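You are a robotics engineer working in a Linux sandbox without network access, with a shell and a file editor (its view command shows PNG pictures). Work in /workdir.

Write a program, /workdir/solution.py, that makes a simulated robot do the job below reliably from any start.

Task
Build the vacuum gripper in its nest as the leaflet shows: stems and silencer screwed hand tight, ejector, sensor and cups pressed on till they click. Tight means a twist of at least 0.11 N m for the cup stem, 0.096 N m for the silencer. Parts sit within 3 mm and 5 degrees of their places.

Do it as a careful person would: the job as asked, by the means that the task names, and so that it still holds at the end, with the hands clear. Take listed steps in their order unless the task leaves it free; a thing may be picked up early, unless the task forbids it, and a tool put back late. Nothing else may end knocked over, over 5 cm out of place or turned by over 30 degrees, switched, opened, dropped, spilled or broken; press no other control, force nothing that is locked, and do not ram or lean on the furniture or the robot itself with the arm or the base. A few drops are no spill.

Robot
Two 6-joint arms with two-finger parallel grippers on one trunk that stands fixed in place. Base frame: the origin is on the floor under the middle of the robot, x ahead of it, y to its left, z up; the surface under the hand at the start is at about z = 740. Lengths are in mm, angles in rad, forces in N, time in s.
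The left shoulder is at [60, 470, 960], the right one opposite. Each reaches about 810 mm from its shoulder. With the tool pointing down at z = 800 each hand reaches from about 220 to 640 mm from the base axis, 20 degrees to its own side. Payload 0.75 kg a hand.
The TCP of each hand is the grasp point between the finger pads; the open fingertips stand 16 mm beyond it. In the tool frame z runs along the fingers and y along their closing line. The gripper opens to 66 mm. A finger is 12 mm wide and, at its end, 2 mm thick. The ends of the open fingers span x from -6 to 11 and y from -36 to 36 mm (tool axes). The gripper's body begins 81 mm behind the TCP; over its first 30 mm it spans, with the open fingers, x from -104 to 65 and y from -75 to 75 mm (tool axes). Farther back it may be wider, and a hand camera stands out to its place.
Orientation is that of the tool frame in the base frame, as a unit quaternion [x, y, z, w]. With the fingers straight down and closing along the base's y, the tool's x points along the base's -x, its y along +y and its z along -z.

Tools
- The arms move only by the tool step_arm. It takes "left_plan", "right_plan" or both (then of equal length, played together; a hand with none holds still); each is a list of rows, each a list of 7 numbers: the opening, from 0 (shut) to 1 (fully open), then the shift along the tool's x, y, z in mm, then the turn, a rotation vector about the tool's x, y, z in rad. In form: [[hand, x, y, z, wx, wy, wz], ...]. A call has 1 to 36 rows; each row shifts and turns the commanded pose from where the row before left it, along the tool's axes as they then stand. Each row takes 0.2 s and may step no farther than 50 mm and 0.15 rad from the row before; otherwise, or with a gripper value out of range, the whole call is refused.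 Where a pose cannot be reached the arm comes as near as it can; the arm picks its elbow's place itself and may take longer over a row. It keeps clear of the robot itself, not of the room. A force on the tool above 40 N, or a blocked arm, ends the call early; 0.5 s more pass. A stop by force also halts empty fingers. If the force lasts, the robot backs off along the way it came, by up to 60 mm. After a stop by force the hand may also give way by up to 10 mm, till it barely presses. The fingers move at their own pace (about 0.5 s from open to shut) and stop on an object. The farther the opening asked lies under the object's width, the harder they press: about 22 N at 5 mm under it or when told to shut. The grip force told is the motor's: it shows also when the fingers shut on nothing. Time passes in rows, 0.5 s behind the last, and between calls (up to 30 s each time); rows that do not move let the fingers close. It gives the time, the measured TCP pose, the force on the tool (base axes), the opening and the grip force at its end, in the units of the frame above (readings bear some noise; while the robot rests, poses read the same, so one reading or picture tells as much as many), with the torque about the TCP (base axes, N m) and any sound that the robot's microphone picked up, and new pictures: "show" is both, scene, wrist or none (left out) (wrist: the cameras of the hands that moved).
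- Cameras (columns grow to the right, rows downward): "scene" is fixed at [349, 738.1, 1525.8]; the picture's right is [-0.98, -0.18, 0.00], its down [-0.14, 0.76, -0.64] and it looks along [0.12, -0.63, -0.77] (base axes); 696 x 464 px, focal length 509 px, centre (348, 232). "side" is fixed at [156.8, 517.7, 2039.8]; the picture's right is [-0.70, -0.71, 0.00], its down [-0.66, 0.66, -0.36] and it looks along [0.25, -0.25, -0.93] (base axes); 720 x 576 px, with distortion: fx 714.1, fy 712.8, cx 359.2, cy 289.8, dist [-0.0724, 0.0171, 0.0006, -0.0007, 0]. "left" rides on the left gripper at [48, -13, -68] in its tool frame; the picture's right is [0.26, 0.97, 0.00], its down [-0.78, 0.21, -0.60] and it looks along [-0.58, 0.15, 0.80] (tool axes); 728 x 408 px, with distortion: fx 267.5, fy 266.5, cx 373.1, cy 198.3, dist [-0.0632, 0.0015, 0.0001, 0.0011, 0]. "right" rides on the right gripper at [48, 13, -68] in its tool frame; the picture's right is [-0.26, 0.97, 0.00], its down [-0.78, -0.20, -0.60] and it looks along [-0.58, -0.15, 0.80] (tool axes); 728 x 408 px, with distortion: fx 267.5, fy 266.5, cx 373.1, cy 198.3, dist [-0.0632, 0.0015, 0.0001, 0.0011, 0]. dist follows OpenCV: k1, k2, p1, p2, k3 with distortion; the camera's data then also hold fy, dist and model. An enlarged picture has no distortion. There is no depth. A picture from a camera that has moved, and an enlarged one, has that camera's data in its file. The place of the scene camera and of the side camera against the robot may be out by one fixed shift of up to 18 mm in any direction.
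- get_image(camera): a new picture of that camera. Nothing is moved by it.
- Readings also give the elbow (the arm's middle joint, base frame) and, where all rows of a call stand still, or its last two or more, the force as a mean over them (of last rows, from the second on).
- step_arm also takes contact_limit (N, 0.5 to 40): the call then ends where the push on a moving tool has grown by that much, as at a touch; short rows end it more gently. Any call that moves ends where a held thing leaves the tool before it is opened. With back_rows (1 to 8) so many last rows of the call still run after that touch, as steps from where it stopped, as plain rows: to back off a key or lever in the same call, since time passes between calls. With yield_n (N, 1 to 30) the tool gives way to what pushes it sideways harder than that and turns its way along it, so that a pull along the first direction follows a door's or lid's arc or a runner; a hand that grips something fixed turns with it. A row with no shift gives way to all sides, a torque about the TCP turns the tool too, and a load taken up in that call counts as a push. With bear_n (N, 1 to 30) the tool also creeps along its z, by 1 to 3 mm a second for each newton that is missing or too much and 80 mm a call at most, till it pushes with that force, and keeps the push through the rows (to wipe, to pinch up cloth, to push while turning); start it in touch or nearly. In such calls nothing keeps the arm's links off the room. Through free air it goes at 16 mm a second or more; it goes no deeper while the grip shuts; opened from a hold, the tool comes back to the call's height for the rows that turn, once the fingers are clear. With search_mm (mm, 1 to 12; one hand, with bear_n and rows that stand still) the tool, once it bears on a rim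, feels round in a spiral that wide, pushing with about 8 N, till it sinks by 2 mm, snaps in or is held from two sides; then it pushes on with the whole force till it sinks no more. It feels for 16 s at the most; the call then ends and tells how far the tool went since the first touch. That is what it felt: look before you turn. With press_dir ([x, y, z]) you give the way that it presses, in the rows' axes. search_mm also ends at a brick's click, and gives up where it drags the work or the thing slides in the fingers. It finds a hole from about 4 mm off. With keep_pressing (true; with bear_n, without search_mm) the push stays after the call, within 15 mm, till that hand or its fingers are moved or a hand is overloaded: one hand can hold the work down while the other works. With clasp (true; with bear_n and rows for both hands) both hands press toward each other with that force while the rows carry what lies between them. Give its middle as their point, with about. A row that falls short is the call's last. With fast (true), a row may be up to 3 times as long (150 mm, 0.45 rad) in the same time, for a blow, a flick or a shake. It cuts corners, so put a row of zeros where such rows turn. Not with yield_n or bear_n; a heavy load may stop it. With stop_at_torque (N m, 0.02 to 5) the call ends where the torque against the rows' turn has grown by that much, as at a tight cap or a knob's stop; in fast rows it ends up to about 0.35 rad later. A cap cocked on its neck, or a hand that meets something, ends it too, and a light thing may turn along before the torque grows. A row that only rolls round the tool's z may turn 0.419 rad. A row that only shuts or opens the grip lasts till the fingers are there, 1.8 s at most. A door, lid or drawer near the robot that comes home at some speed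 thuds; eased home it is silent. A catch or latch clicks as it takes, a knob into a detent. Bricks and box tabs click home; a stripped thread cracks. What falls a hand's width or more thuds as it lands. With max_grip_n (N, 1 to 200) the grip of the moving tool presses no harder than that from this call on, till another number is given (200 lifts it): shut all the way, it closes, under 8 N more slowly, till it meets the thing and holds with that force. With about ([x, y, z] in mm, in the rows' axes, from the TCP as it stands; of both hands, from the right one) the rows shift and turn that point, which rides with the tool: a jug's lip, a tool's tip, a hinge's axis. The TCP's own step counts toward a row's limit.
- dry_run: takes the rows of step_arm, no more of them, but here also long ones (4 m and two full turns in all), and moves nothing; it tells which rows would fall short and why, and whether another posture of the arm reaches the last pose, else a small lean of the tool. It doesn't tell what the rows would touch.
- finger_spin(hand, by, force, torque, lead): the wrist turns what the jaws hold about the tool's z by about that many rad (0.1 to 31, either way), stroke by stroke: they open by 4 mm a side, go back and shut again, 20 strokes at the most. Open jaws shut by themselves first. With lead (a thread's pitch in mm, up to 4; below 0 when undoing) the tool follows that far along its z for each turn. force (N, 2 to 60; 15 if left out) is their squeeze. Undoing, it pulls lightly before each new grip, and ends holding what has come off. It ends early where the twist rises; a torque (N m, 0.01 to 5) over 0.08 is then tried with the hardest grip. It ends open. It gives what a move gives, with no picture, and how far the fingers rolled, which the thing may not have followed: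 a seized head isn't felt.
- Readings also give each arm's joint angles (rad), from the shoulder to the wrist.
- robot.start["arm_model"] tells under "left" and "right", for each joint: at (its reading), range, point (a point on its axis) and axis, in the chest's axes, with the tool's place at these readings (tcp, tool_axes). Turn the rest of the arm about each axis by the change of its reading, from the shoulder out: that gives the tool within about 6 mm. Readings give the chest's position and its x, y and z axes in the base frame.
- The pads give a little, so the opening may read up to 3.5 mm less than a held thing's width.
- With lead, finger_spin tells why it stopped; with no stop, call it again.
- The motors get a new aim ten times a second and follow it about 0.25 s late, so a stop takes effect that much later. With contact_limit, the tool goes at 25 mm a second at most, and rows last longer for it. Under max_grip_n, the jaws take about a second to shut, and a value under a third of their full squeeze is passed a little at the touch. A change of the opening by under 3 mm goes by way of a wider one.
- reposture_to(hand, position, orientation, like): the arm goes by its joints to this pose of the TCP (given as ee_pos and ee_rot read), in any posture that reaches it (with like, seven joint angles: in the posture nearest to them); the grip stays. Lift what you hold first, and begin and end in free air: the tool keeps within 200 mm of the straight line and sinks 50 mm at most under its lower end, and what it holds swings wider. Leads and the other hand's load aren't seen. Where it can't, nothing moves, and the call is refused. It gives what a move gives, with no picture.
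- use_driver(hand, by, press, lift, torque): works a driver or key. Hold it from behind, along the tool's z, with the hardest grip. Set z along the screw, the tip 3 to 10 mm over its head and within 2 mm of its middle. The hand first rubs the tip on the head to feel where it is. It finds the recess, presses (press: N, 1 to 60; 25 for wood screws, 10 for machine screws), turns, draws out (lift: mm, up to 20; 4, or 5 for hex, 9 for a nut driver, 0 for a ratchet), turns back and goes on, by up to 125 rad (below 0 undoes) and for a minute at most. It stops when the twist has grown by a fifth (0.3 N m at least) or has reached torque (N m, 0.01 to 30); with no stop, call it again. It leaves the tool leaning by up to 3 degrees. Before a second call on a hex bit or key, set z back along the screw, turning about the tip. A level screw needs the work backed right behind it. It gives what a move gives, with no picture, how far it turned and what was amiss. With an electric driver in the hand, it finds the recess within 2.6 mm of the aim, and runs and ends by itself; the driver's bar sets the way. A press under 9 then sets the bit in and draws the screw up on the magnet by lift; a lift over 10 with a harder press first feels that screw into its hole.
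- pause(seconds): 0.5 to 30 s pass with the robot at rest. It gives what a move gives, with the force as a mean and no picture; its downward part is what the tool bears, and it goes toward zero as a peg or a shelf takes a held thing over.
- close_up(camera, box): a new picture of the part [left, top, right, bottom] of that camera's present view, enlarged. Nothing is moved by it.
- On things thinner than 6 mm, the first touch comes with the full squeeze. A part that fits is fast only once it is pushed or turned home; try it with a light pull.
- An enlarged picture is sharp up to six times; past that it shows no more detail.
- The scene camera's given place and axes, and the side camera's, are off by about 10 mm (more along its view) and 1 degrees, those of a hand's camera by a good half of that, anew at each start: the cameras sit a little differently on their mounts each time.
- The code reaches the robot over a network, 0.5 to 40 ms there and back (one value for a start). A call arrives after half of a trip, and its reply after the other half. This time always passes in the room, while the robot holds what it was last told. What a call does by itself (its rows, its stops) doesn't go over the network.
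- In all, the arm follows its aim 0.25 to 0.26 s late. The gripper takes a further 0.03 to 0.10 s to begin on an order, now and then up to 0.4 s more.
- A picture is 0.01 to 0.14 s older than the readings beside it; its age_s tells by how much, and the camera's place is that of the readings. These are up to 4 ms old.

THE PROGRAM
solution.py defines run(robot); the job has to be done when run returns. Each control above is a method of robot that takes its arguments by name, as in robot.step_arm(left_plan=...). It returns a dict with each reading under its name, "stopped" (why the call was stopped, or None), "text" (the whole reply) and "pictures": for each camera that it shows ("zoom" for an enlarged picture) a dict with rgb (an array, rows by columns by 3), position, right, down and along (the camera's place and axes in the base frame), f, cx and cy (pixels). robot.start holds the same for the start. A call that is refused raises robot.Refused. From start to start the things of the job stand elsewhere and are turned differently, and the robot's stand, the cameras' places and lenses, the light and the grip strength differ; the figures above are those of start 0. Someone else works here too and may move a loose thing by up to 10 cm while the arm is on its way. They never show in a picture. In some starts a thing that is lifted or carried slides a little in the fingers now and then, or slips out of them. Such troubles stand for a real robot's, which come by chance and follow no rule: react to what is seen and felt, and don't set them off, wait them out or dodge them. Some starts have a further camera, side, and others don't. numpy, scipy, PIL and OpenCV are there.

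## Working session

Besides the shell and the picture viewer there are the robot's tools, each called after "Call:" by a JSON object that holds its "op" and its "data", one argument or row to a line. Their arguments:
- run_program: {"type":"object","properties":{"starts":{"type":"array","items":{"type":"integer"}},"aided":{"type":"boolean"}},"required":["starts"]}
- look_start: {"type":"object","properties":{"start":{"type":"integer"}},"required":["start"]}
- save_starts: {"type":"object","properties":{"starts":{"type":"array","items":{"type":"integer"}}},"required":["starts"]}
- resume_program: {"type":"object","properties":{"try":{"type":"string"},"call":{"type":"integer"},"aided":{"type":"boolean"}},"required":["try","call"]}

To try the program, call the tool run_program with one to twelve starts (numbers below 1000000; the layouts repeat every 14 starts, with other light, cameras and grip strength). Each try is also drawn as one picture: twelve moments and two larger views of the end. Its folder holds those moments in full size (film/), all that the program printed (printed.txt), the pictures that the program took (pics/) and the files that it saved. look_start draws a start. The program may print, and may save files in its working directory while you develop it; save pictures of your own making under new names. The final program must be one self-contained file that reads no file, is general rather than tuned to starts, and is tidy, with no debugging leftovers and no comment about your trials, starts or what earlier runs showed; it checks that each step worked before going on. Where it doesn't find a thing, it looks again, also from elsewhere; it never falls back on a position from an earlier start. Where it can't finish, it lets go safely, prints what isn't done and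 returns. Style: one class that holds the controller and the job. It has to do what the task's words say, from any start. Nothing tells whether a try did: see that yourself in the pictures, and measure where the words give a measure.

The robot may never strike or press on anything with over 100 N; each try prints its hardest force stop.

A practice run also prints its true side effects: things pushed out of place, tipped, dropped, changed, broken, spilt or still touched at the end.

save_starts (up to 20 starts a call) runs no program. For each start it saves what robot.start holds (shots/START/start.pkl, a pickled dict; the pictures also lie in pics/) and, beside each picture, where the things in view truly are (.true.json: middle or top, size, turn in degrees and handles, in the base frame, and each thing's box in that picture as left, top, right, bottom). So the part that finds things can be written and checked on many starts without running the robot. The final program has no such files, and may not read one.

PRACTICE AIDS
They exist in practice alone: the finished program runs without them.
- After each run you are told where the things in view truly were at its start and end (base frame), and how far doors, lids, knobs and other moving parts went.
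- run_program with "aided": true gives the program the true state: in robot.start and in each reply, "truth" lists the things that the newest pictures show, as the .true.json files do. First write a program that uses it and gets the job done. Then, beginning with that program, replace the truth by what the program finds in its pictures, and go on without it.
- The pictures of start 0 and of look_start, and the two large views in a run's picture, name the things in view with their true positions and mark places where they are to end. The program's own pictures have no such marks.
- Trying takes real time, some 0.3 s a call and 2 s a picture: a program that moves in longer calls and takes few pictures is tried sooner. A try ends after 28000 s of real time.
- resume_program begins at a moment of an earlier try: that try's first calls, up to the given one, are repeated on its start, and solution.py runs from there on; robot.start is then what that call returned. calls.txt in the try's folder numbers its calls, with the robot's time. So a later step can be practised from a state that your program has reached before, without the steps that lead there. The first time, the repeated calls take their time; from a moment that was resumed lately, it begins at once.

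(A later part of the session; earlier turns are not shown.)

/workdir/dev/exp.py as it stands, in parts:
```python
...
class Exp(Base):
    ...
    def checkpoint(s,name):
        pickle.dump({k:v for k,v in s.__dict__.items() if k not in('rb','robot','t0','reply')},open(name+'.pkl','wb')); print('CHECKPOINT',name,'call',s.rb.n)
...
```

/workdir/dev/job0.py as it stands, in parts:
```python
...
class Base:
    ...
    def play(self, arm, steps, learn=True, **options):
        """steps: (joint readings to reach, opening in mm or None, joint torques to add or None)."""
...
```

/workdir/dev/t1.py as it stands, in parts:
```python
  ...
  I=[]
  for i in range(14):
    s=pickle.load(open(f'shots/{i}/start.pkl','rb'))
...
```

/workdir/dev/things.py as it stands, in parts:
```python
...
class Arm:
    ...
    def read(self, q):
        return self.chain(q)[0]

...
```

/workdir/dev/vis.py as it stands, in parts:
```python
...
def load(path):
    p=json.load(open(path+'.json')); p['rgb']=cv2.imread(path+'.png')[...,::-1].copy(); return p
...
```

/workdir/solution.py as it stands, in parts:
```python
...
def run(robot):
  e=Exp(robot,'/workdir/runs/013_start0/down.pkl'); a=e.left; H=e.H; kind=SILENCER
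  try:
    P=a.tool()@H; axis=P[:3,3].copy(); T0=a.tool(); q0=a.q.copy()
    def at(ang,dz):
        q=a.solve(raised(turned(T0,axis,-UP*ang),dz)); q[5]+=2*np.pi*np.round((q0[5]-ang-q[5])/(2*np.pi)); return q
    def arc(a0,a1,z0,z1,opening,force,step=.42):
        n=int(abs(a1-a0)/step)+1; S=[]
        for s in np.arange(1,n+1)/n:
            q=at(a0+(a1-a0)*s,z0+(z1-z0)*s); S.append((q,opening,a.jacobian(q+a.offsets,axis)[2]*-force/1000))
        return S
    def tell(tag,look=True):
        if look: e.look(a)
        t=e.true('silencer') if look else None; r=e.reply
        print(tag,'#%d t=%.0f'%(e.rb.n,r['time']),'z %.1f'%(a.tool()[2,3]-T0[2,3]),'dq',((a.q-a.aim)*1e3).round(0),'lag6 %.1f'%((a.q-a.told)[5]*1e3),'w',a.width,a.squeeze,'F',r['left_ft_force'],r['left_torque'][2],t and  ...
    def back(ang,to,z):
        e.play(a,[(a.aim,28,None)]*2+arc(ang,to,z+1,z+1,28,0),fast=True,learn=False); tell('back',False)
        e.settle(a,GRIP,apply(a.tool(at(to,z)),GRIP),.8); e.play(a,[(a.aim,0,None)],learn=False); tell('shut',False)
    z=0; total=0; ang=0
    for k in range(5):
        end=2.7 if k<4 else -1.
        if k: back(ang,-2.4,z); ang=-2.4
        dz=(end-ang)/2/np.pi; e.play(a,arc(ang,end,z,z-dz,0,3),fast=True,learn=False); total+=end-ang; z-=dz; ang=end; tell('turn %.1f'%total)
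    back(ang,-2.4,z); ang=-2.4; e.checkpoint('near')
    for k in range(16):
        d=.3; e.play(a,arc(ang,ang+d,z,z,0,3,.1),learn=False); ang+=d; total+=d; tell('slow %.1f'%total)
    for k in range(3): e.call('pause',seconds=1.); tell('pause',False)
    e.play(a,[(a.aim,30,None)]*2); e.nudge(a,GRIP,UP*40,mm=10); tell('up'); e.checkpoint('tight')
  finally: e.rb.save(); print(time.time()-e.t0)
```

```bash
cd /workdir; python3 - <<'EOF'
s=open('solution.py').read()
s=s.replace("    z=0; total=0; ang=0\n","    e=Exp(robot,'/workdir/runs/015_start0/tight.pkl'); a=e.left\n    z=-4.; total=0; ang=-2.4\n")
a=s.index("    for k in range(5):"); b=s.index("    for k in range(16)")
s=s[:a]+"    e.play(a,arc(2.4,ang,35,35,30,0),fast=True); e.play(a,[(at(ang,z+d),None,None) for d in (25,15,8,4)]); back(ang,ang,z); e.checkpoint('near')\n"+s[b:]
s=s.replace("e=Exp(robot,'/workdir/runs/013_start0/down.pkl'); a=e.left; H=e.H; kind=SILENCER","d=pickle.load(open('/workdir/runs/013_start0/down.pkl','rb')); a=d['left']; H=d['H']")
s=s.replace("range(16)","range(14)").replace("d=.3;","d=.2;")
open('solution.py','w').write(s)
EOF
tail -2 runs/015*/calls.txt
```

```text
99 102.8 s step_arm
100 102.8 s get_image
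```

Call:
{"op": "resume_program", "data": {
  "try": "015_start0",
  "call": 100,
  "aided": true
}}

```text
start 0: the program ran to its end; ended at 132 s after 39 calls; force stops 0; side effects: none; picture: runs/016_start0/film.png
truly, at the start (base frame, mm): silencer middle [539.0, 382.0, 770.0], turned -95.0 degrees; ejector cartridge middle [544.0, 436.0, 764.0], turned -95.0 degrees; vacuum sensor middle [535.0, 329.0, 766.0], turned -95.0 degrees; cup stem middle [414.0, 479.0, 771.0], turned -101.0 degrees; cup stem middle [404.0, 432.0, 771.0], turned -101.0 degrees; cup stem middle [395.0, 385.0, 771.0], turned -101.0 degrees; cup stem middle [385.0, 337.0, 771.0], turned -101.0 degrees; suction cup middle [479.0, -10.0, 773.0], turned -76.0 degrees; suction cup middle [495.0, -74.0, 773.0], turned -76.0 degrees; suction cup middle [510.0, -138.0, 773.0], turned -76.0 degrees; suction cup middle [526.0, -202.0, 773.0], turned -76.0 degrees; cup holder middle [502.0, -106.0, 752.0], turned -76.0 degrees; gripper frame middle [524.0, 150.0, 771.0], turned -90.0 degrees; stem holder middle [399.0, 408.0, 749.0], turned -101.0 degrees; fittings holder middle [539.0, 382.0, 749.0], turned -95.0 degrees
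truly, at the end (base frame, mm): silencer middle [524.0, 150.0, 806.0], turned -136.0 degrees; ejector cartridge middle [544.0, 436.0, 764.0], turned -95.0 degrees; vacuum sensor middle [535.0, 329.0, 766.0], turned -95.0 degrees; cup stem middle [414.0, 479.0, 771.0], turned -101.0 degrees; cup stem middle [404.0, 432.0, 771.0], turned -101.0 degrees; cup stem middle [395.0, 385.0, 771.0], turned -101.0 degrees; cup stem middle [385.0, 337.0, 771.0], turned -101.0 degrees; suction cup middle [479.0, -10.0, 773.0], turned -76.0 degrees; suction cup middle [495.0, -74.0, 773.0], turned -76.0 degrees; suction cup middle [510.0, -138.0, 773.0], turned -76.0 degrees; suction cup middle [526.0, -202.0, 773.0], turned -76.0 degrees; gripper frame middle [524.0, 150.0, 771.0], turned -91.0 degrees; leaflet middle [768.0, 229.0, 873.0], turned -108.0 degrees; fittings holder middle [539.0, 383.0, 749.0], turned -95.0 degrees; cup holder middle [502.0, -106.0, 752.0], turned -76.0 degrees; stem holder middle [399.0, 408.0, 749.0], turned -101.0 degrees
[787.0, 824.0])
slow 0.4 #9 t=112 z -5.4 dq [ 2.  0.  5. -2. -4. -0.] lag6 4.7 w 16.6 22.1 F [-10.1, 5.8, 3.9] 0.02 ([524.0, 150.0, 806.0], -94.0, 0, [787.0, 824.0])
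slow 0.6 #11 t=113 z -5.4 dq [ 1. -1.  7. -1. -6.  4.] lag6 9.3 w 16.6 22.4 F [-9.6, 6.3, 3.2] 0.03 ([524.0, 150.0, 806.0], -106.0, 0, [787.0, 824.0])
slow 0.8 #13 t=114 z -5.7 dq [ 1. -0.  6. -2. -5.  9.] lag6 13.9 w 16.6 21.8 F [-9.1, 7.3, 3.5] 0.11 ([524.0, 150.0, 806.0], -117.0, 0, [787.0, 824.0])
slow 1.0 #15 t=115 z -5.2 dq [ 1. -2.  7. -2. -5. 15.] lag6 19.6 w 16.5 21.3 F [-8.2, 6.6, 3.9] 0.18 ([524.0, 150.0, 806.0], -122.0, 0, [787.0, 824.0])
slow 1.2 #17 t=116 z -5.2 dq [-1. -0.  4. -1. -2. 21.] lag6 26.4 w 16.5 22.5 F [-5.8, 5.9, 3.7] 0.2 ([524.0, 150.0, 806.0], -129.0, 0, [787.0, 824.0])
slow 1.4 #19 t=117 z -5.2 dq [-2.  1.  2.  0. -1. 28.] lag6 32.8 w 16.5 21.8 F [-8.9, 6.5, 3.9] 0.3 ([524.0, 150.0, 806.0], -136.0, 0, [787.0, 824.0])
slow 1.6 #21 t=118 z -5.3 dq [-2.  3. -2. -1. -2. 18.] lag6 22.6 w 16.6 22.0 F [-0.1, 1.4, 5.2] 0.16 ([524.0, 150.0, 806.0], -136.0, 0, [787.0, 824.0])
slow 1.8 #23 t=119 z -5.1 dq [-2.  4. -3.  1. -1. 13.] lag6 17.5 w 16.5 21.9 F [-0.3, 0.8, 3.5] 0.14 ([524.0, 150.0, 806.0], -136.0, 0, [787.0, 824.0])
slow 2.0 #25 t=120 z -5.2 dq [-1.  2.  0. -2. -6. 21.] lag6 26.1 w 16.6 22.2 F [8.6, -6.1, 2.8] 0.25 ([524.0, 150.0, 806.0], -136.0, 0, [787.0, 824.0])
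slow 2.2 #27 t=121 z -5.2 dq [  0.  -2.   9.  -1. -10.   8.] lag6 13.4 w 16.6 22.4 F [14.6, -9.1, -1.7] 0.12 ([524.0, 150.0, 806.0], -136.0, 0, [787.0, 824.0])
slow 2.4 #29 t=122 z -5.0 dq [ 0. -1.  6. -0. -5. 23.] lag6 27.8 w 16.3 21.9 F [12.0, -7.7, -2.6] 0.18 ([524.0, 150.0, 806.0], -136.0, 0, [787.0, 824.0])
slow 2.6 #31 t=123 z -5.0 dq [ 0. -0.  4. -1. -1. 20.] lag6 24.6 w 16.6 22.5 F [7.1, -5.3, -3.2] 0.16 ([524.0, 150.0, 806.0], -136.0, 0, [787.0, 824.0])
slow 2.8 #33 t=124 z -5.0 dq [ 0.  0.  3. -1. -1.  9.] lag6 14.3 w 16.5 21.3 F [11.5, -8.6, -0.9] 0.1 ([524.0, 150.0, 806.0], -136.0, 0, [787.0, 824.0])
pause #34 t=126 z -4.9 dq [ 0. -1.  5. -1. -3.  5.] lag6 10.3 w 16.5 21.9 F [12.6, -7.5, -1.8] 0.05 None
pause #35 t=128 z -4.9 dq [ 0. -1.  5. -1. -3.  4.] lag6 9.3 w 16.5 21.8 F [11.7, -7.5, -2.9] 0.06 None
pause #36 t=129 z -5.0 dq [ 1. -2.  8. -1. -5.  1.] lag6 5.5 w 16.5 22.7 F [9.8, -7.2, -4.7] 0.04 None
up #39 t=132 z 35.2 dq [-0.  2. -4.  1.  3.  0.] lag6 0.7 w 30.6 0.0 F [6.9, -4.3, -2.9] -0.01 ([524.0, 150.0, 806.0], -136.0, 0, [787.0, 824.0])
CHECKPOINT tight call 39
56.86033391952515
```

```bash
cd /workdir; cat runs/016*/printed.txt | sed 's/  */ /g' | head -9
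```

```text
back #3 t=108 z -3.7 dq [ 2. -5. 13. 3. -8. 5.] lag6 3.4 w 28.3 0.1 F [-0.2, -0.3, 3.2] 0.0 None
shut #5 t=110 z -5.2 dq [ 0. 1. 2. -1. -4. -2.] lag6 -1.6 w 16.6 21.8 F [1.5, -1.9, 0.6] 0.07 None
CHECKPOINT near call 5
slow 0.2 #7 t=111 z -5.2 dq [ 1. 1. 1. -2. -1. 5.] lag6 10.1 w 16.6 22.0 F [-8.0, 5.1, 2.0] 0.0 ([524.0, 150.0, 806.0], -83.0, 0, [787.0, 824.0])
slow 0.4 #9 t=112 z -5.4 dq [ 2. 0. 5. -2. -4. -0.] lag6 4.7 w 16.6 22.1 F [-10.1, 5.8, 3.9] 0.02 ([524.0, 150.0, 806.0], -94.0, 0, [787.0, 824.0])
slow 0.6 #11 t=113 z -5.4 dq [ 1. -1. 7. -1. -6. 4.] lag6 9.3 w 16.6 22.4 F [-9.6, 6.3, 3.2] 0.03 ([524.0, 150.0, 806.0], -106.0, 0, [787.0, 824.0])
slow 0.8 #13 t=114 z -5.7 dq [ 1. -0. 6. -2. -5. 9.] lag6 13.9 w 16.6 21.8 F [-9.1, 7.3, 3.5] 0.11 ([524.0, 150.0, 806.0], -117.0, 0, [787.0, 824.0])
slow 1.0 #15 t=115 z -5.2 dq [ 1. -2. 7. -2. -5. 15.] lag6 19.6 w 16.5 21.3 F [-8.2, 6.6, 3.9] 0.18 ([524.0, 150.0, 806.0], -122.0, 0, [787.0, 824.0])
slow 1.2 #17 t=116 z -5.2 dq [-1. -0. 4. -1. -2. 21.] lag6 26.4 w 16.5 22.5 F [-5.8, 5.9, 3.7] 0.2 ([524.0, 150.0, 806.0], -129.0, 0, [787.0, 824.0])
```

```bash
cd /workdir; ls; ls dev runs; wc -l dev/*.py solution.py; cat dev/geo.py
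```

```text
dev
logs
pics
runs
shots
solution.py
start0
view
dev:
__pycache__
bot.py
bundle_frame.py
data.py
exp.py
fing.py
fing2.py
fing3.py
geo.py
job0.py
kin.py
kinfit.py
meas.py
mont.py
pd.py
prof.py
rec.py
stiff.py
t1.py
things.py
vis.py

runs:
002_start0
003_start0
004_start0
005_start0
006_start0
006_start7
007_start0
008_start0
009_start0
010_start0
011_start0
012_start0
013_start0
014_start0
015_start0
016_start0
   26 dev/bot.py
   42 dev/bundle_frame.py
   16 dev/data.py
   81 dev/exp.py
   27 dev/fing.py
   30 dev/fing2.py
   29 dev/fing3.py
  359 dev/geo.py
  135 dev/job0.py
   28 dev/kin.py
   32 dev/kinfit.py
   25 dev/meas.py
   16 dev/mont.py
   21 dev/pd.py
   33 dev/prof.py
   24 dev/rec.py
   21 dev/stiff.py
   23 dev/t1.py
  161 dev/things.py
  163 dev/vis.py
   28 solution.py
 1320 total
import cv2
import numpy as np
from scipy.ndimage import gaussian_filter1d
from scipy.optimize import least_squares
from scipy.spatial import ConvexHull
from scipy.spatial.transform import Rotation

UP = np.array([0., 0., 1.])
DEG = np.pi / 180


# ---------------------------------------------------------------- poses

def rot(v):
    return cv2.Rodrigues(np.asarray(v, float))[0]


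def rotvec(R):
    return Rotation.from_matrix(R).as_rotvec()


def pose(R=None, t=(0, 0, 0)):
    T = np.eye(4)
    T[:3, 3] = t
    if R is not None:
        T[:3, :3] = R
    return T


def twist(x):
    return pose(rot(x[3:6]), x[:3])


def untwist(T):
    return np.r_[T[:3, 3], rotvec(T[:3, :3])]


def inv(T):
    return pose(T[:3, :3].T, -T[:3, :3].T @ T[:3, 3])


def apply(T, points):
    return np.asarray(points, float) @ T[:3, :3].T + T[:3, 3]


def unit(v):
    return v / np.maximum(np.linalg.norm(v, axis=-1, keepdims=True), 1e-12)


def squared(M):
    u, _, v = np.linalg.svd(M)
    return u @ v


def shifted(T, d):
    return pose(t=d) @ T


def raised(T, dz):
    return shifted(T, (0, 0, dz))


def turned(T, point, turn):
    """T turned by a rotation vector about a point."""
    return pose(t=point) @ pose(rot(turn)) @ pose(t=-np.asarray(point)) @ T


def facing(yaw, tilt):
    """Tool axes with the fingers down, leaning their tips towards the bearing yaw by tilt."""
    return rot(UP * yaw) @ rot([0, np.pi - tilt, 0])


def sigmas(mm, degrees):
    return np.r_[np.broadcast_to(mm, 3), np.broadcast_to(degrees, 3) * DEG]


# ---------------------------------------------------------------- shapes
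# A shape has convex solids (rows of planes) and gives its contour as seen from a point:
# positions, tangents, outward directions, and whether they lie on the silhouette.

def crossed(planes, eye, points, grow, reach=1.):
    """Which of the sight lines from eye to the points pass through a convex solid."""
    a = planes[:, :3] @ eye + planes[:, 3] - grow
    b = (points - eye) @ planes[:, :3].T
    t = -a / np.where(abs(b) < 1e-9, 1e-9, b)
    return np.where(b < -1e-9, t, 0).max(1).clip(0) < np.where(b >= -1e-9, t, reach).min(1).clip(None, reach)


def placed(shapes, T):
    """The solids of the shapes, moved by T."""
    return [planes @ inv(T) for shape in shapes for planes in shape.solids]


def circle(radius, step):
    n = max(12, int(2 * np.pi * radius / step))
    a = np.arange(n) * 2 * np.pi / n
    return np.c_[np.cos(a), np.sin(a), 0 * a], np.c_[-np.sin(a), np.cos(a), 0 * a]


class Block:
    """A convex hull of corners."""

    def __init__(self, corners, creases=True, keep=None):
        self.corners, self.creases, self.keep = np.array(corners, float), creases, keep
        hull = ConvexHull(self.corners)
        faces = hull.equations
        self.solids = [faces[np.unique(faces.round(4), axis=0, return_index=True)[1]]]
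        self.edges = [(*self.corners[np.delete(hull.simplices[a], k)], faces[a], faces[b])
                      for a in range(len(faces)) for k, b in enumerate(hull.neighbors[a])
                      if a < b and faces[a, :3] @ faces[b, :3] < .9999]

    @classmethod
    def box(cls, xs, ys, zs):
        return cls([(x, y, z) for x in xs for y in ys for z in zs])

    def contour(self, eye, step):
        grazing = .2 if self.creases else 0
        for p, q, a, b in self.edges:
            length = np.linalg.norm(q - p)
            if length < 3:
                continue
            n = int(length / step) + 1
            P = p + (q - p) * ((np.arange(n) + .5) / n)[:, None]
            sight = unit(eye - P)
            fa, fb = sight @ a[:3] > grazing, sight @ b[:3] > grazing
            m = fa | fb if self.creases else fa != fb
            if self.keep:
                m &= self.keep(P)
            one = np.ones((m.sum(), 1))
            yield P[m], one * (q - p) / length, one * (a[:3] + b[:3]), (fa != fb)[m]


class Ring:
    """A level circle on a face: the rim of a hole or a mark."""
    solids = []

    def __init__(self, centre, radius):
        self.centre, self.radius = np.array(centre, float), radius

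    def contour(self, eye, step):
        if eye[2] > self.centre[2]:
            out, along = circle(self.radius, step / 2)
            yield self.centre + out * self.radius, along, -out, np.zeros(len(out), bool)


class Turned:
    """A body of revolution about z, from (radius, height) pairs going up."""

    def __init__(self, profile):
        self.profile = np.array(profile, float)
        out, _ = circle(10, np.pi)
        self.solids = []
        for (r0, z0), (r1, z1) in zip(self.profile, self.profile[1:]):
            if z1 > z0:
                k = (r1 - r0) / (z1 - z0)
                wall = np.c_[out - k * UP, np.full(len(out), k * z0 - .99 * r0)] / np.hypot(1, k)
                self.solids.append(np.vstack([wall, [0, 0, 1, -z1], [0, 0, -1, z0]]))

    def contour(self, eye, step):
        p = np.vstack([[0, self.profile[0, 1]], self.profile, [0, self.profile[-1, 1]]])
        d = unit(np.diff(p, axis=0))
        normal = np.c_[d[:, 1], -d[:, 0]]
        for i in range(1, len(p) - 1):
            out, along = circle(p[i, 0], step)
            P = out * p[i, 0] + UP * p[i, 1]
            A, B = [out * n[0] + UP * n[1] for n in normal[i - 1:i + 1]]
            fa, fb = ((eye - P) * A).sum(1) > 0, ((eye - P) * B).sum(1) > 0
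            m = fa | fb
            yield P[m], along[m], (A + B)[m], (fa != fb)[m]
            length = np.linalg.norm(p[i + 1] - p[i])
            if d[i, 1] <= 0 or length < 1.5:
                continue
            k = normal[i] @ (p[i] - [0, eye[2]]) / (normal[i, 0] * np.hypot(*eye[:2]) + 1e-9)
            if abs(k) < 1:
                n = int(length / step) + 1
                line = p[i] + (p[i + 1] - p[i]) * ((np.arange(n) + .5) / n)[:, None]
                for a in np.arctan2(eye[1], eye[0]) + np.arccos(k) * np.array([-1, 1]):
                    e = np.array([[np.cos(a), np.sin(a), 0], UP])
                    yield line @ e, np.tile(d[i] @ e, (n, 1)), np.tile(normal[i] @ e, (n, 1)), np.ones(n, bool)


def outline(shapes, eye, step):
    """The visible contour of the shapes: points, tangents, outward directions, silhouette flags."""
    P, T, N, rim = [np.concatenate(x) for x in zip(*[c for s in shapes for c in s.contour(eye, step)])]
    solids = [planes for s in shapes for planes in s.solids]
    seen = np.ones(len(P), bool)
    for planes in solids:
        seen &= ~crossed(planes, eye, P, -.1)
    P, T, N, rim = P[seen], T[seen], N[seen], rim[seen]
    out = np.cross(T, P - eye)
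    out = unit(out * np.sign((out * N).sum(1))[:, None])
    for planes in solids:
        rim &= ~crossed(planes, eye, P + .6 * out, 0, 9)
    return P, T, out, rim


# ---------------------------------------------------------------- pictures

class Unseen(Exception):
    pass


class View:
    """A picture with its camera."""

    def __init__(self, picture):
        self.rgb = np.asarray(picture['rgb'], np.float32)
        self.size = np.array(self.rgb.shape[1::-1])
        self.f = np.array([picture['f'], picture.get('fy', picture['f'])], float)
        self.centre = np.array([picture['cx'], picture['cy']], float) - .5
        self.dist = np.array(picture.get('dist', np.zeros(5)), float)
        self.place = pose(squared(np.array([picture[k] for k in ('right', 'down', 'along')]).T), picture['position'])
        self.maps = {}

    def project(self, P):
        depth = np.maximum(P[..., 2], 1e-3)
        x, y = P[..., 0] / depth, P[..., 1] / depth
        k1, k2, p1, p2, k3 = self.dist
        r = np.minimum(x * x + y * y, 3.5)
        g = 1 + r * (k1 + r * (k2 + r * k3))
        return np.stack([x * g + 2 * p1 * x * y + p2 * (r + 2 * x * x),
                         y * g + 2 * p2 * x * y + p1 * (r + 2 * y * y)], -1) * self.f + self.centre

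    def rays(self, pixels):
        pixels = np.atleast_2d(np.array(pixels, float))
        P = np.c_[(pixels - self.centre) / self.f, np.ones(len(pixels))]
        for _ in range(30):
            P[:, :2] += (pixels - self.project(P)) / self.f
        return unit(P)

    def shows(self, P, blockers=(), margin=3):
        """Which points (camera axes) lie in the picture and behind none of the blockers."""
        u = self.project(P)
        seen = (u > margin).all(1) & (u < self.size - 1 - margin).all(1) & (P[:, 2] > 15)
        for planes in blockers:
            seen &= ~crossed(planes, np.zeros(3), P, .5)
        return seen

    def colour(self, name):
        """How much each pixel has the named colour, from 0 to 1."""
        if name not in self.maps:
            rgb = cv2.GaussianBlur(self.rgb, (0, 0), .7)
            some = rgb[::4, ::4].reshape(-1, 3)
            bright = some.mean(1)
            grey = some[(np.ptp(some, axis=1) < .3 * bright) & (bright >= np.percentile(bright, 60)) & (bright < 245)]
            table = np.median(grey, 0) if len(grey) > 50 else np.full(3, 140.)
            r, g, b = np.moveaxis(rgb * table.mean() / table, 2, 0)
            light = (r + g + b) / 3 / table.mean()

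            def over(p, q, low, high):
                return np.clip(((p - q) / (p + q + 20) - low) / (high - low), 0, 1)

            warm, red = over(r, b, .05, .17), over(r, g, .16, .26)
            self.maps = dict(blue=over(b, r, .1, .3), green=over(g, r, .06, .2) * over(g, b, 0, .08),
                             red=over(r, g, .08, .26), warm=warm * (1 - red), yellow=over(g, b, .3, .45),
                             dark=np.clip((.75 - light) / .3, 0, 1))
        return self.maps[name].astype(np.float32)

    def sample(self, image, pixels):
        at = np.asarray(pixels, np.float32)
        at = at if at.ndim == 3 else at[None]
        return cv2.remap(image, at[..., 0], at[..., 1], cv2.INTER_LINEAR, borderMode=cv2.BORDER_REPLICATE)

    def crossings(self, pixels, normals, reach, colour):
        """Along each normal, in half pixels from -reach on: the strength of the edge there (1 is clear)."""
        image = self.rgb if colour is None else self.colour(colour)
        s = np.arange(-reach - 1, reach + 1.1, .5)
        line = pixels[:, None] + s[None, :, None] * normals[:, None]
        aside = np.c_[-normals[:, 1], normals[:, 0]][:, None]
        profile = sum(self.sample(image, line + k * aside) for k in (-1.5, 0, 1.5)) / 3
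        drop = profile[:, :-4] - profile[:, 4:]
        return s[2:-2], np.linalg.norm(drop, axis=2) / 8 if colour is None else drop / .15

    def edges(self, pixels, normals, reach, colour):
        """How far along each normal the nearest strong edge lies, and whether there is one."""
        s, strength = self.crossings(pixels, normals, reach + 1.5, colour)
        mid = strength[:, 1:-1]
        score = mid * (mid >= strength[:, :-2]) * (mid > strength[:, 2:]) * np.exp(-.5 * (s[1:-1] / reach) ** 2)
        rows, k = np.arange(len(pixels)), score.argmax(1) + 1
        a, b, c = strength[rows, k - 1], strength[rows, k], strength[rows, k + 1]
        return s[k] + .25 * (a - c) / np.minimum(a - 2 * b + c, -1e-9), (score.max(1) > 0) & (b > 1)


class Fit:
    """The pose of shapes in a camera's axes, found by laying their outline onto a picture's edges.

    The silhouette of what is coloured is first drawn to that colour's border, from ever less far (reach, mm).
    Poses round about are then tried for how well all the contour meets edges, and the best is refined.
    doubt: how far the guess may be out, in its own axes.
    """

    def __init__(self, view, shapes, guess, colour, reach, doubt, blockers=(), step=2., coloured=None, search=False):
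        self.view, self.guess, self.doubt, self.blockers, self.step = view, guess, doubt, blockers, step
        self.x, self.T, self.weight = np.zeros(6), guess, np.zeros((6, 6))
        self.share = self.count = self.score = self.merit = 0
        scale = view.f[0] / np.linalg.norm(guess[:3, 3])
        near, pixels = max(2., .25 * scale), min(reach * scale, 60)
        try:
            while pixels > 1.5 * near:
                self.draw(coloured or shapes, pixels, near, colour, 3 if search else 6)
                pixels *= .6
            if search:
                for pixels in (scale, .6 * scale, .4 * scale):
                    self.search(shapes, max(pixels, 2.))
            else:
                self.draw(shapes, 1.5 * near, near, colour)
                self.draw(shapes, 1.5 * near, near, None)
            good, rim = self.draw(shapes, near / 2 if search else near, near, None)
        except Unseen:
            return
        self.count, self.score, self.share = int(good.sum()), good.mean(), good[rim].mean() if rim.any() else 0

    def contour(self, shapes, silhouette):
        """Contour points in view, their pixels and normals, and their motion along those with the pose."""
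        P, along, out, rim = outline(shapes, inv(self.T)[:3, 3], self.step)
        use = self.view.shows(apply(self.T, P), self.blockers) & (rim | (not silhouette))
        if use.sum() < 10:
            raise Unseen
        P, along, out, rim = P[use], along[use], out[use], rim[use]
        u, ahead, outside = [self.view.project(apply(self.T, P + .05 * d)) for d in (0, along, out)]
        normals = unit(ahead - u)[:, ::-1] * [-1, 1]
        normals *= np.sign(((outside - u) * normals).sum(1))[:, None]
        J = np.stack([((self.view.project(apply(self.guess @ twist(self.x + e * h), P)) - u) * normals).sum(1) / h
                      for e, h in zip(np.eye(6), sigmas(1e-3, 1e-3))], 1)
        return u, normals, J, rim

    def shift(self, dx):
        self.x = self.x + dx
        self.T = self.guess @ twist(self.x)

    def draw(self, shapes, pixels, near, colour, free=6):
        u, normals, J, rim = self.contour(shapes, colour is not None)
        J[:, free:] = 0
        offset, found = self.view.edges(u, normals, pixels, colour)
        if found.sum() < 10:
            raise Unseen
        dx = np.zeros(6)
        for k in range(6):
            spread = max(pixels / 3 * .7 ** k, .2 * near)
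            w = found / (1 + ((J @ dx - offset) / spread) ** 2) ** 2 / (spread * (2 if colour else 3)) ** 2
            self.weight = J.T @ (w[:, None] * J)
            dx = np.linalg.solve(self.weight + np.diag(self.doubt ** -2.), J.T @ (w * offset) - self.x / self.doubt ** 2)
        self.shift(dx)
        return found & (abs(J @ dx - offset) < .45 * near), rim

    def search(self, shapes, pixels):
        u, normals, J, _ = self.contour(shapes, False)
        s, strength = self.view.crossings(u, normals, 5 * pixels, None)
        strength = np.log1p(strength ** 2).astype(np.float32)
        moves = np.linalg.cholesky(np.linalg.inv(J.T @ J / len(J) / (pixels / 2) ** 2 + np.diag(self.doubt ** -2.)))
        chance, best, rows = np.random.default_rng(0), np.zeros((1, 6)), np.arange(len(J))
        for size in (1, .7, .5, .35, .25, .17, .1):
            blurred = gaussian_filter1d(strength, size * pixels * .5, axis=1)
            tries = np.vstack([best, best[chance.integers(len(best), size=1500)] + size * chance.normal(size=(1500, 6)) @ moves.T])
            at = np.clip(np.rint(2 * (tries @ J.T - s[0])), 0, len(s) - 1).astype(int)
            score = blurred[rows, at].mean(1) - .01 * (((self.x + tries) / self.doubt) ** 2).sum(1)
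            best = tries[np.argsort(-score)[:30]]
        self.merit = score.max()
        self.shift(best[0])
```

```bash
cd /workdir; cat dev/things.py
```

```text
from geo import *

# ---------------------------------------------------------------- the things of the job (mm)
# The frame's origin is the middle of its top; x points away from its labels, y towards the ejector.

FRAME_Z, HOLDER_Z, TABLE_Z = 794., 758., 740.
FRAME_BARS = [Block.box((-64, 64), ys, (-17.2, 0)) for ys in ((63, 93), (-93, -63))]
FRAME_BARS.append(Block.box((-20, 20), (-63, 63), (-17.2, 0)))
CORNERS = [(49, -78), (-49, -78), (49, 78), (-49, 78)]
HOLES = {(0, 0): 5.4, (0, 43): 6.8, (0, -43): 4.6, **{xy: 5.9 for xy in CORNERS}}
FRAME = FRAME_BARS + [Ring((*xy, 0), radius) for xy, radius in HOLES.items()]


class Kind:
    """A kind of part. Its origin is the middle of the face that it seats on."""

    def __init__(self, name, colour, shapes, radius, height, spigot, grip, coloured=None):
        self.name, self.colour, self.shapes, self.coloured = name, colour, shapes, coloured
        self.radius, self.height, self.spigot, self.grip = radius, height, spigot, grip


HEXAGON = [(r * np.cos(a), r * np.sin(a), z) for a in np.arange(6) * np.pi / 3 for r, z in ((10.4, .6), (10.4, 5.4), (9.7, 6))]
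SILENCER = Kind('silencer', 'warm', [Turned([(9, 6), (9, 27), (7, 30)]), Block(HEXAGON)], 9, 30, 7, 13, [Turned([(9.5, 3), (9, 6), (9, 27), (7, 30)])])
EJECTOR = Kind('ejector', 'warm', [Turned([(10.2, 0), (11, .8), (11, 5), (11, 7), (11, 23.2), (10.2, 24)]), Ring((0, 0, 24.2), 5)], 11, 24, 13, 11)
SENSOR = Kind('sensor', 'green', [Turned([(8.2, 0), (9, .8), (9, 25.2), (8.2, 26), (6.5, 26), (6.5, 28.2), (5.7, 29)])], 9, 29, 11, 12, [Turned([(6.5, 26), (6.5, 28.2), (5.7, 29)])])
STEM = Kind('stem', 'warm', [Turned([(10, 0), (10.8, 1.2), (10.8, 16.8), (10, 18), (7.5, 18), (7.5, 23.2), (6.8, 24), (4, 24), (4, 31.5), (3, 33)])], 11, 33, 8, 9)
CUP = Kind('cup', 'red', [Turned([(9, 0), (9, 11), (15, 14), (15, 15), (10.5, 18), (15, 21), (15, 22), (11.5, 24), (18, 29), (17.5, 29.6)])], 18, 29.6, 0, 14)


def fingers(width):
    """The wedges of both fingers in the tool's axes."""
    corners = np.array([(8.05, 0, 16), (-2.1, 0, 16), (7.8, 1.8, 16), (-2, 1, 16),
                        (15.5, 3.8, -25), (-16.1, 3.8, -25), (16, 19.8, -25), (-16, 19.8, -25)]) + [0, width / 2, 0]
    return [Block(corners * [1, side, 1], creases=False, keep=lambda P: P[:, 2] > -8) for side in (-1, 1)]


def knuckles(width):
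    """What else of the fingers can block the hand camera's view."""
    corners = np.array([(x, y, z) for x, z in ((16, -22), (26, -46), (27, -56), (20, -75), (-26, -75), (-26, -50), (-16, -22))
                        for y in (5, 26)]) + [0, width / 2, 0]
    return [Block(corners * [1, side, 1]) for side in (-1, 1)]


# ---------------------------------------------------------------- an arm

class Arm:
    """One arm's kinematics, its calibration and what it was last told.

    q are joint readings. read(q) is the tool's pose as the robot reckons it, tool(q) where it truly is.
    """
    JOINTS = [0, 1, 3, 4, 5, 6]
    STIFFNESS = np.array([43., 265., 227., 10., 37., 10.4])  # N m / rad

    def __init__(self, name, start):
        model = start['arm_model'][name]
        chest = pose(squared(np.array(start['chest axes']).T), start['chest position'])
        self.name = name
        self.home = np.array(model['at'])[self.JOINTS]
        self.limits = np.array(model['range'])[self.JOINTS]
        self.points = apply(chest, np.array(model['point'])[self.JOINTS])
        self.axes = unit(np.array(model['axis'])[self.JOINTS]) @ chest[:3, :3].T
        self.rest = chest @ pose(squared(np.array(model['tool_axes']).T), model['tcp'])
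        self.shoulder = self.points[1]
        self.offsets, self.trim, self.sense = np.zeros(6), np.zeros((2, 6)), np.zeros(6)
        self.opening = 66.
        self.update(start)
        self.aim, self.told = self.q.copy(), self.q.copy()
        self.lens = View(start['pictures'][name])
        self.drawn_mount = self.mount = inv(self.read(self.q)) @ self.lens.place
        self.finger_fit, self.sights = None, []
        self.frame = None

    def update(self, reply):
        T = pose(Rotation.from_quat(reply[self.name + '_ee_rot']).as_matrix(), reply[self.name + '_ee_pos'])
        q = np.array(reply[self.name + '_joint angles'])[self.JOINTS]
        J = self.jacobian(q) / sigmas(.06, .05)[:, None]
        miss = np.r_[T[:3, 3] - self.read(q)[:3, 3], rotvec(T[:3, :3] @ self.read(q)[:3, :3].T)] / sigmas(.06, .05)
        self.q = q + np.linalg.solve(J.T @ J + np.eye(6) / .0007 ** 2, J.T @ miss)
        self.width = reply[self.name + '_gripper_width']
        self.squeeze = reply[self.name + '_finger_force']

    def chain(self, q):
        R, t, axes, points = np.eye(3), np.zeros(3), [], []
        for axis, point, angle in zip(self.axes, self.points, q - self.home):
            axes.append(R @ axis)
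            points.append(R @ point + t)
            turn = rot(axis * angle)
            R, t = R @ turn, t + R @ (point - turn @ point)
        return pose(R, t) @ self.rest, np.array(axes), np.array(points)

    def read(self, q):
        return self.chain(q)[0]

    def tool(self, q=None):
        return self.read((self.q if q is None else q) + self.offsets)

    def camera(self):
        return self.tool() @ self.mount

    def jacobian(self, q, point=None):
        T, axes, points = self.chain(q)
        return np.vstack([np.cross(axes, (T[:3, 3] if point is None else point) - points).T, axes.T])

    def solve(self, T):
        """Joint readings that put the tool truly at T, elbow up and wrist unflipped; None if out of reach."""
        zero, axes, points = self.chain(np.zeros(6))
        upper, fore = points[2] - points[1], points[4] - points[2]
        a, b = np.linalg.norm(upper), np.linalg.norm(fore)
        wrist = apply(T @ inv(zero), points[4]) - points[1]
        reach = np.linalg.norm(wrist)
        if not 150 < reach < a + b - .5:
            return None
        bend = np.arccos((reach ** 2 - a * a - b * b) / (2 * a * b))
        crook = np.arctan2(upper[0], upper[2])
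        lean = np.arctan2(np.hypot(*wrist[:2]), wrist[2]) - np.arctan2(b * np.sin(bend), a + b * np.cos(bend))
        q = np.array([np.arctan2(wrist[1], wrist[0]) * np.sign(axes[0, 2]), lean - crook, bend + crook, 0, 0, 0])
        local = self.read(q)[:3, :3].T @ T[:3, :3]
        q[3:] = Rotation.from_matrix(local).as_euler('ZYZ') * np.sign([axes[3, 2], axes[4, 1], axes[5, 2]])
        return q - self.offsets

    def slack(self, q):
        """How far beyond its command a joint comes to rest: the middle of that band and its half width."""
        lever = -self.jacobian(q)[2] / 1000
        low = np.array([-.0035, .011 * lever[1], -.003, -.0035, .03 * lever[4] - .002, -.0035]) + self.trim[0]
        high = np.array([.003, .008 + .058 * lever[1], .014, .0035, .03 * lever[4] + .006, .003]) + self.trim[1]
        return (low + high) / 2, np.maximum(high - low, .002) / 2

    def inch(self, q, point, shift):
        """Joint readings that shift a point of the tool by the shoulder and the wrist alone."""
        q, goal = q.copy(), apply(self.tool(q), point) + shift
        for _ in range(3):
            now = apply(self.tool(q), point)
            J = self.jacobian(q + self.offsets, now)[:3, [1, 3, 4]]
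            q[[1, 3, 4]] += np.linalg.solve(J.T @ J + 100 * np.eye(3), J.T @ (goal - now))
        return q

    def calibrate(self):
        """Joint offsets, camera mount and the frame's place, from the fingers and all sights of the frame."""
        prior = np.r_[np.full(6, 2.5 * DEG), sigmas(6, .7), 100, 100, 4, .5]
        start = np.r_[self.offsets, untwist(self.mount @ inv(self.drawn_mount)), self.frame[:3, 3], rotvec(self.frame[:3, :3])[2]]
        centre = np.r_[np.zeros(12), start[12:14], FRAME_Z, start[15]]

        def unpack(x):
            return x[:6], twist(x[6:12]) @ self.drawn_mount, pose(rot(UP * x[15]), x[12:15])

        def misses(x):
            offsets, mount, frame = unpack(x)
            hand, root = self.finger_fit
            out = [(x - centre) / prior, root @ untwist(inv(hand) @ inv(mount))]
            for q, seen, root in self.sights:
                r = root @ untwist(inv(seen) @ inv(self.read(q + offsets) @ mount) @ frame)
                out.append(r / (1 + r @ r / 16) ** .25)
            return np.concatenate(out)

        self.offsets, self.mount, self.frame = unpack(least_squares(misses, start, x_scale=prior, max_nfev=20).x)


def root_of(weight, floor):
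    """The square root of a weight matrix, with some doubt of its own added."""
    spread = np.linalg.inv(weight + np.diag(sigmas(100, 50) ** -2.)) + np.diag(floor ** 2)
    return np.linalg.cholesky(np.linalg.inv(spread)).T
```

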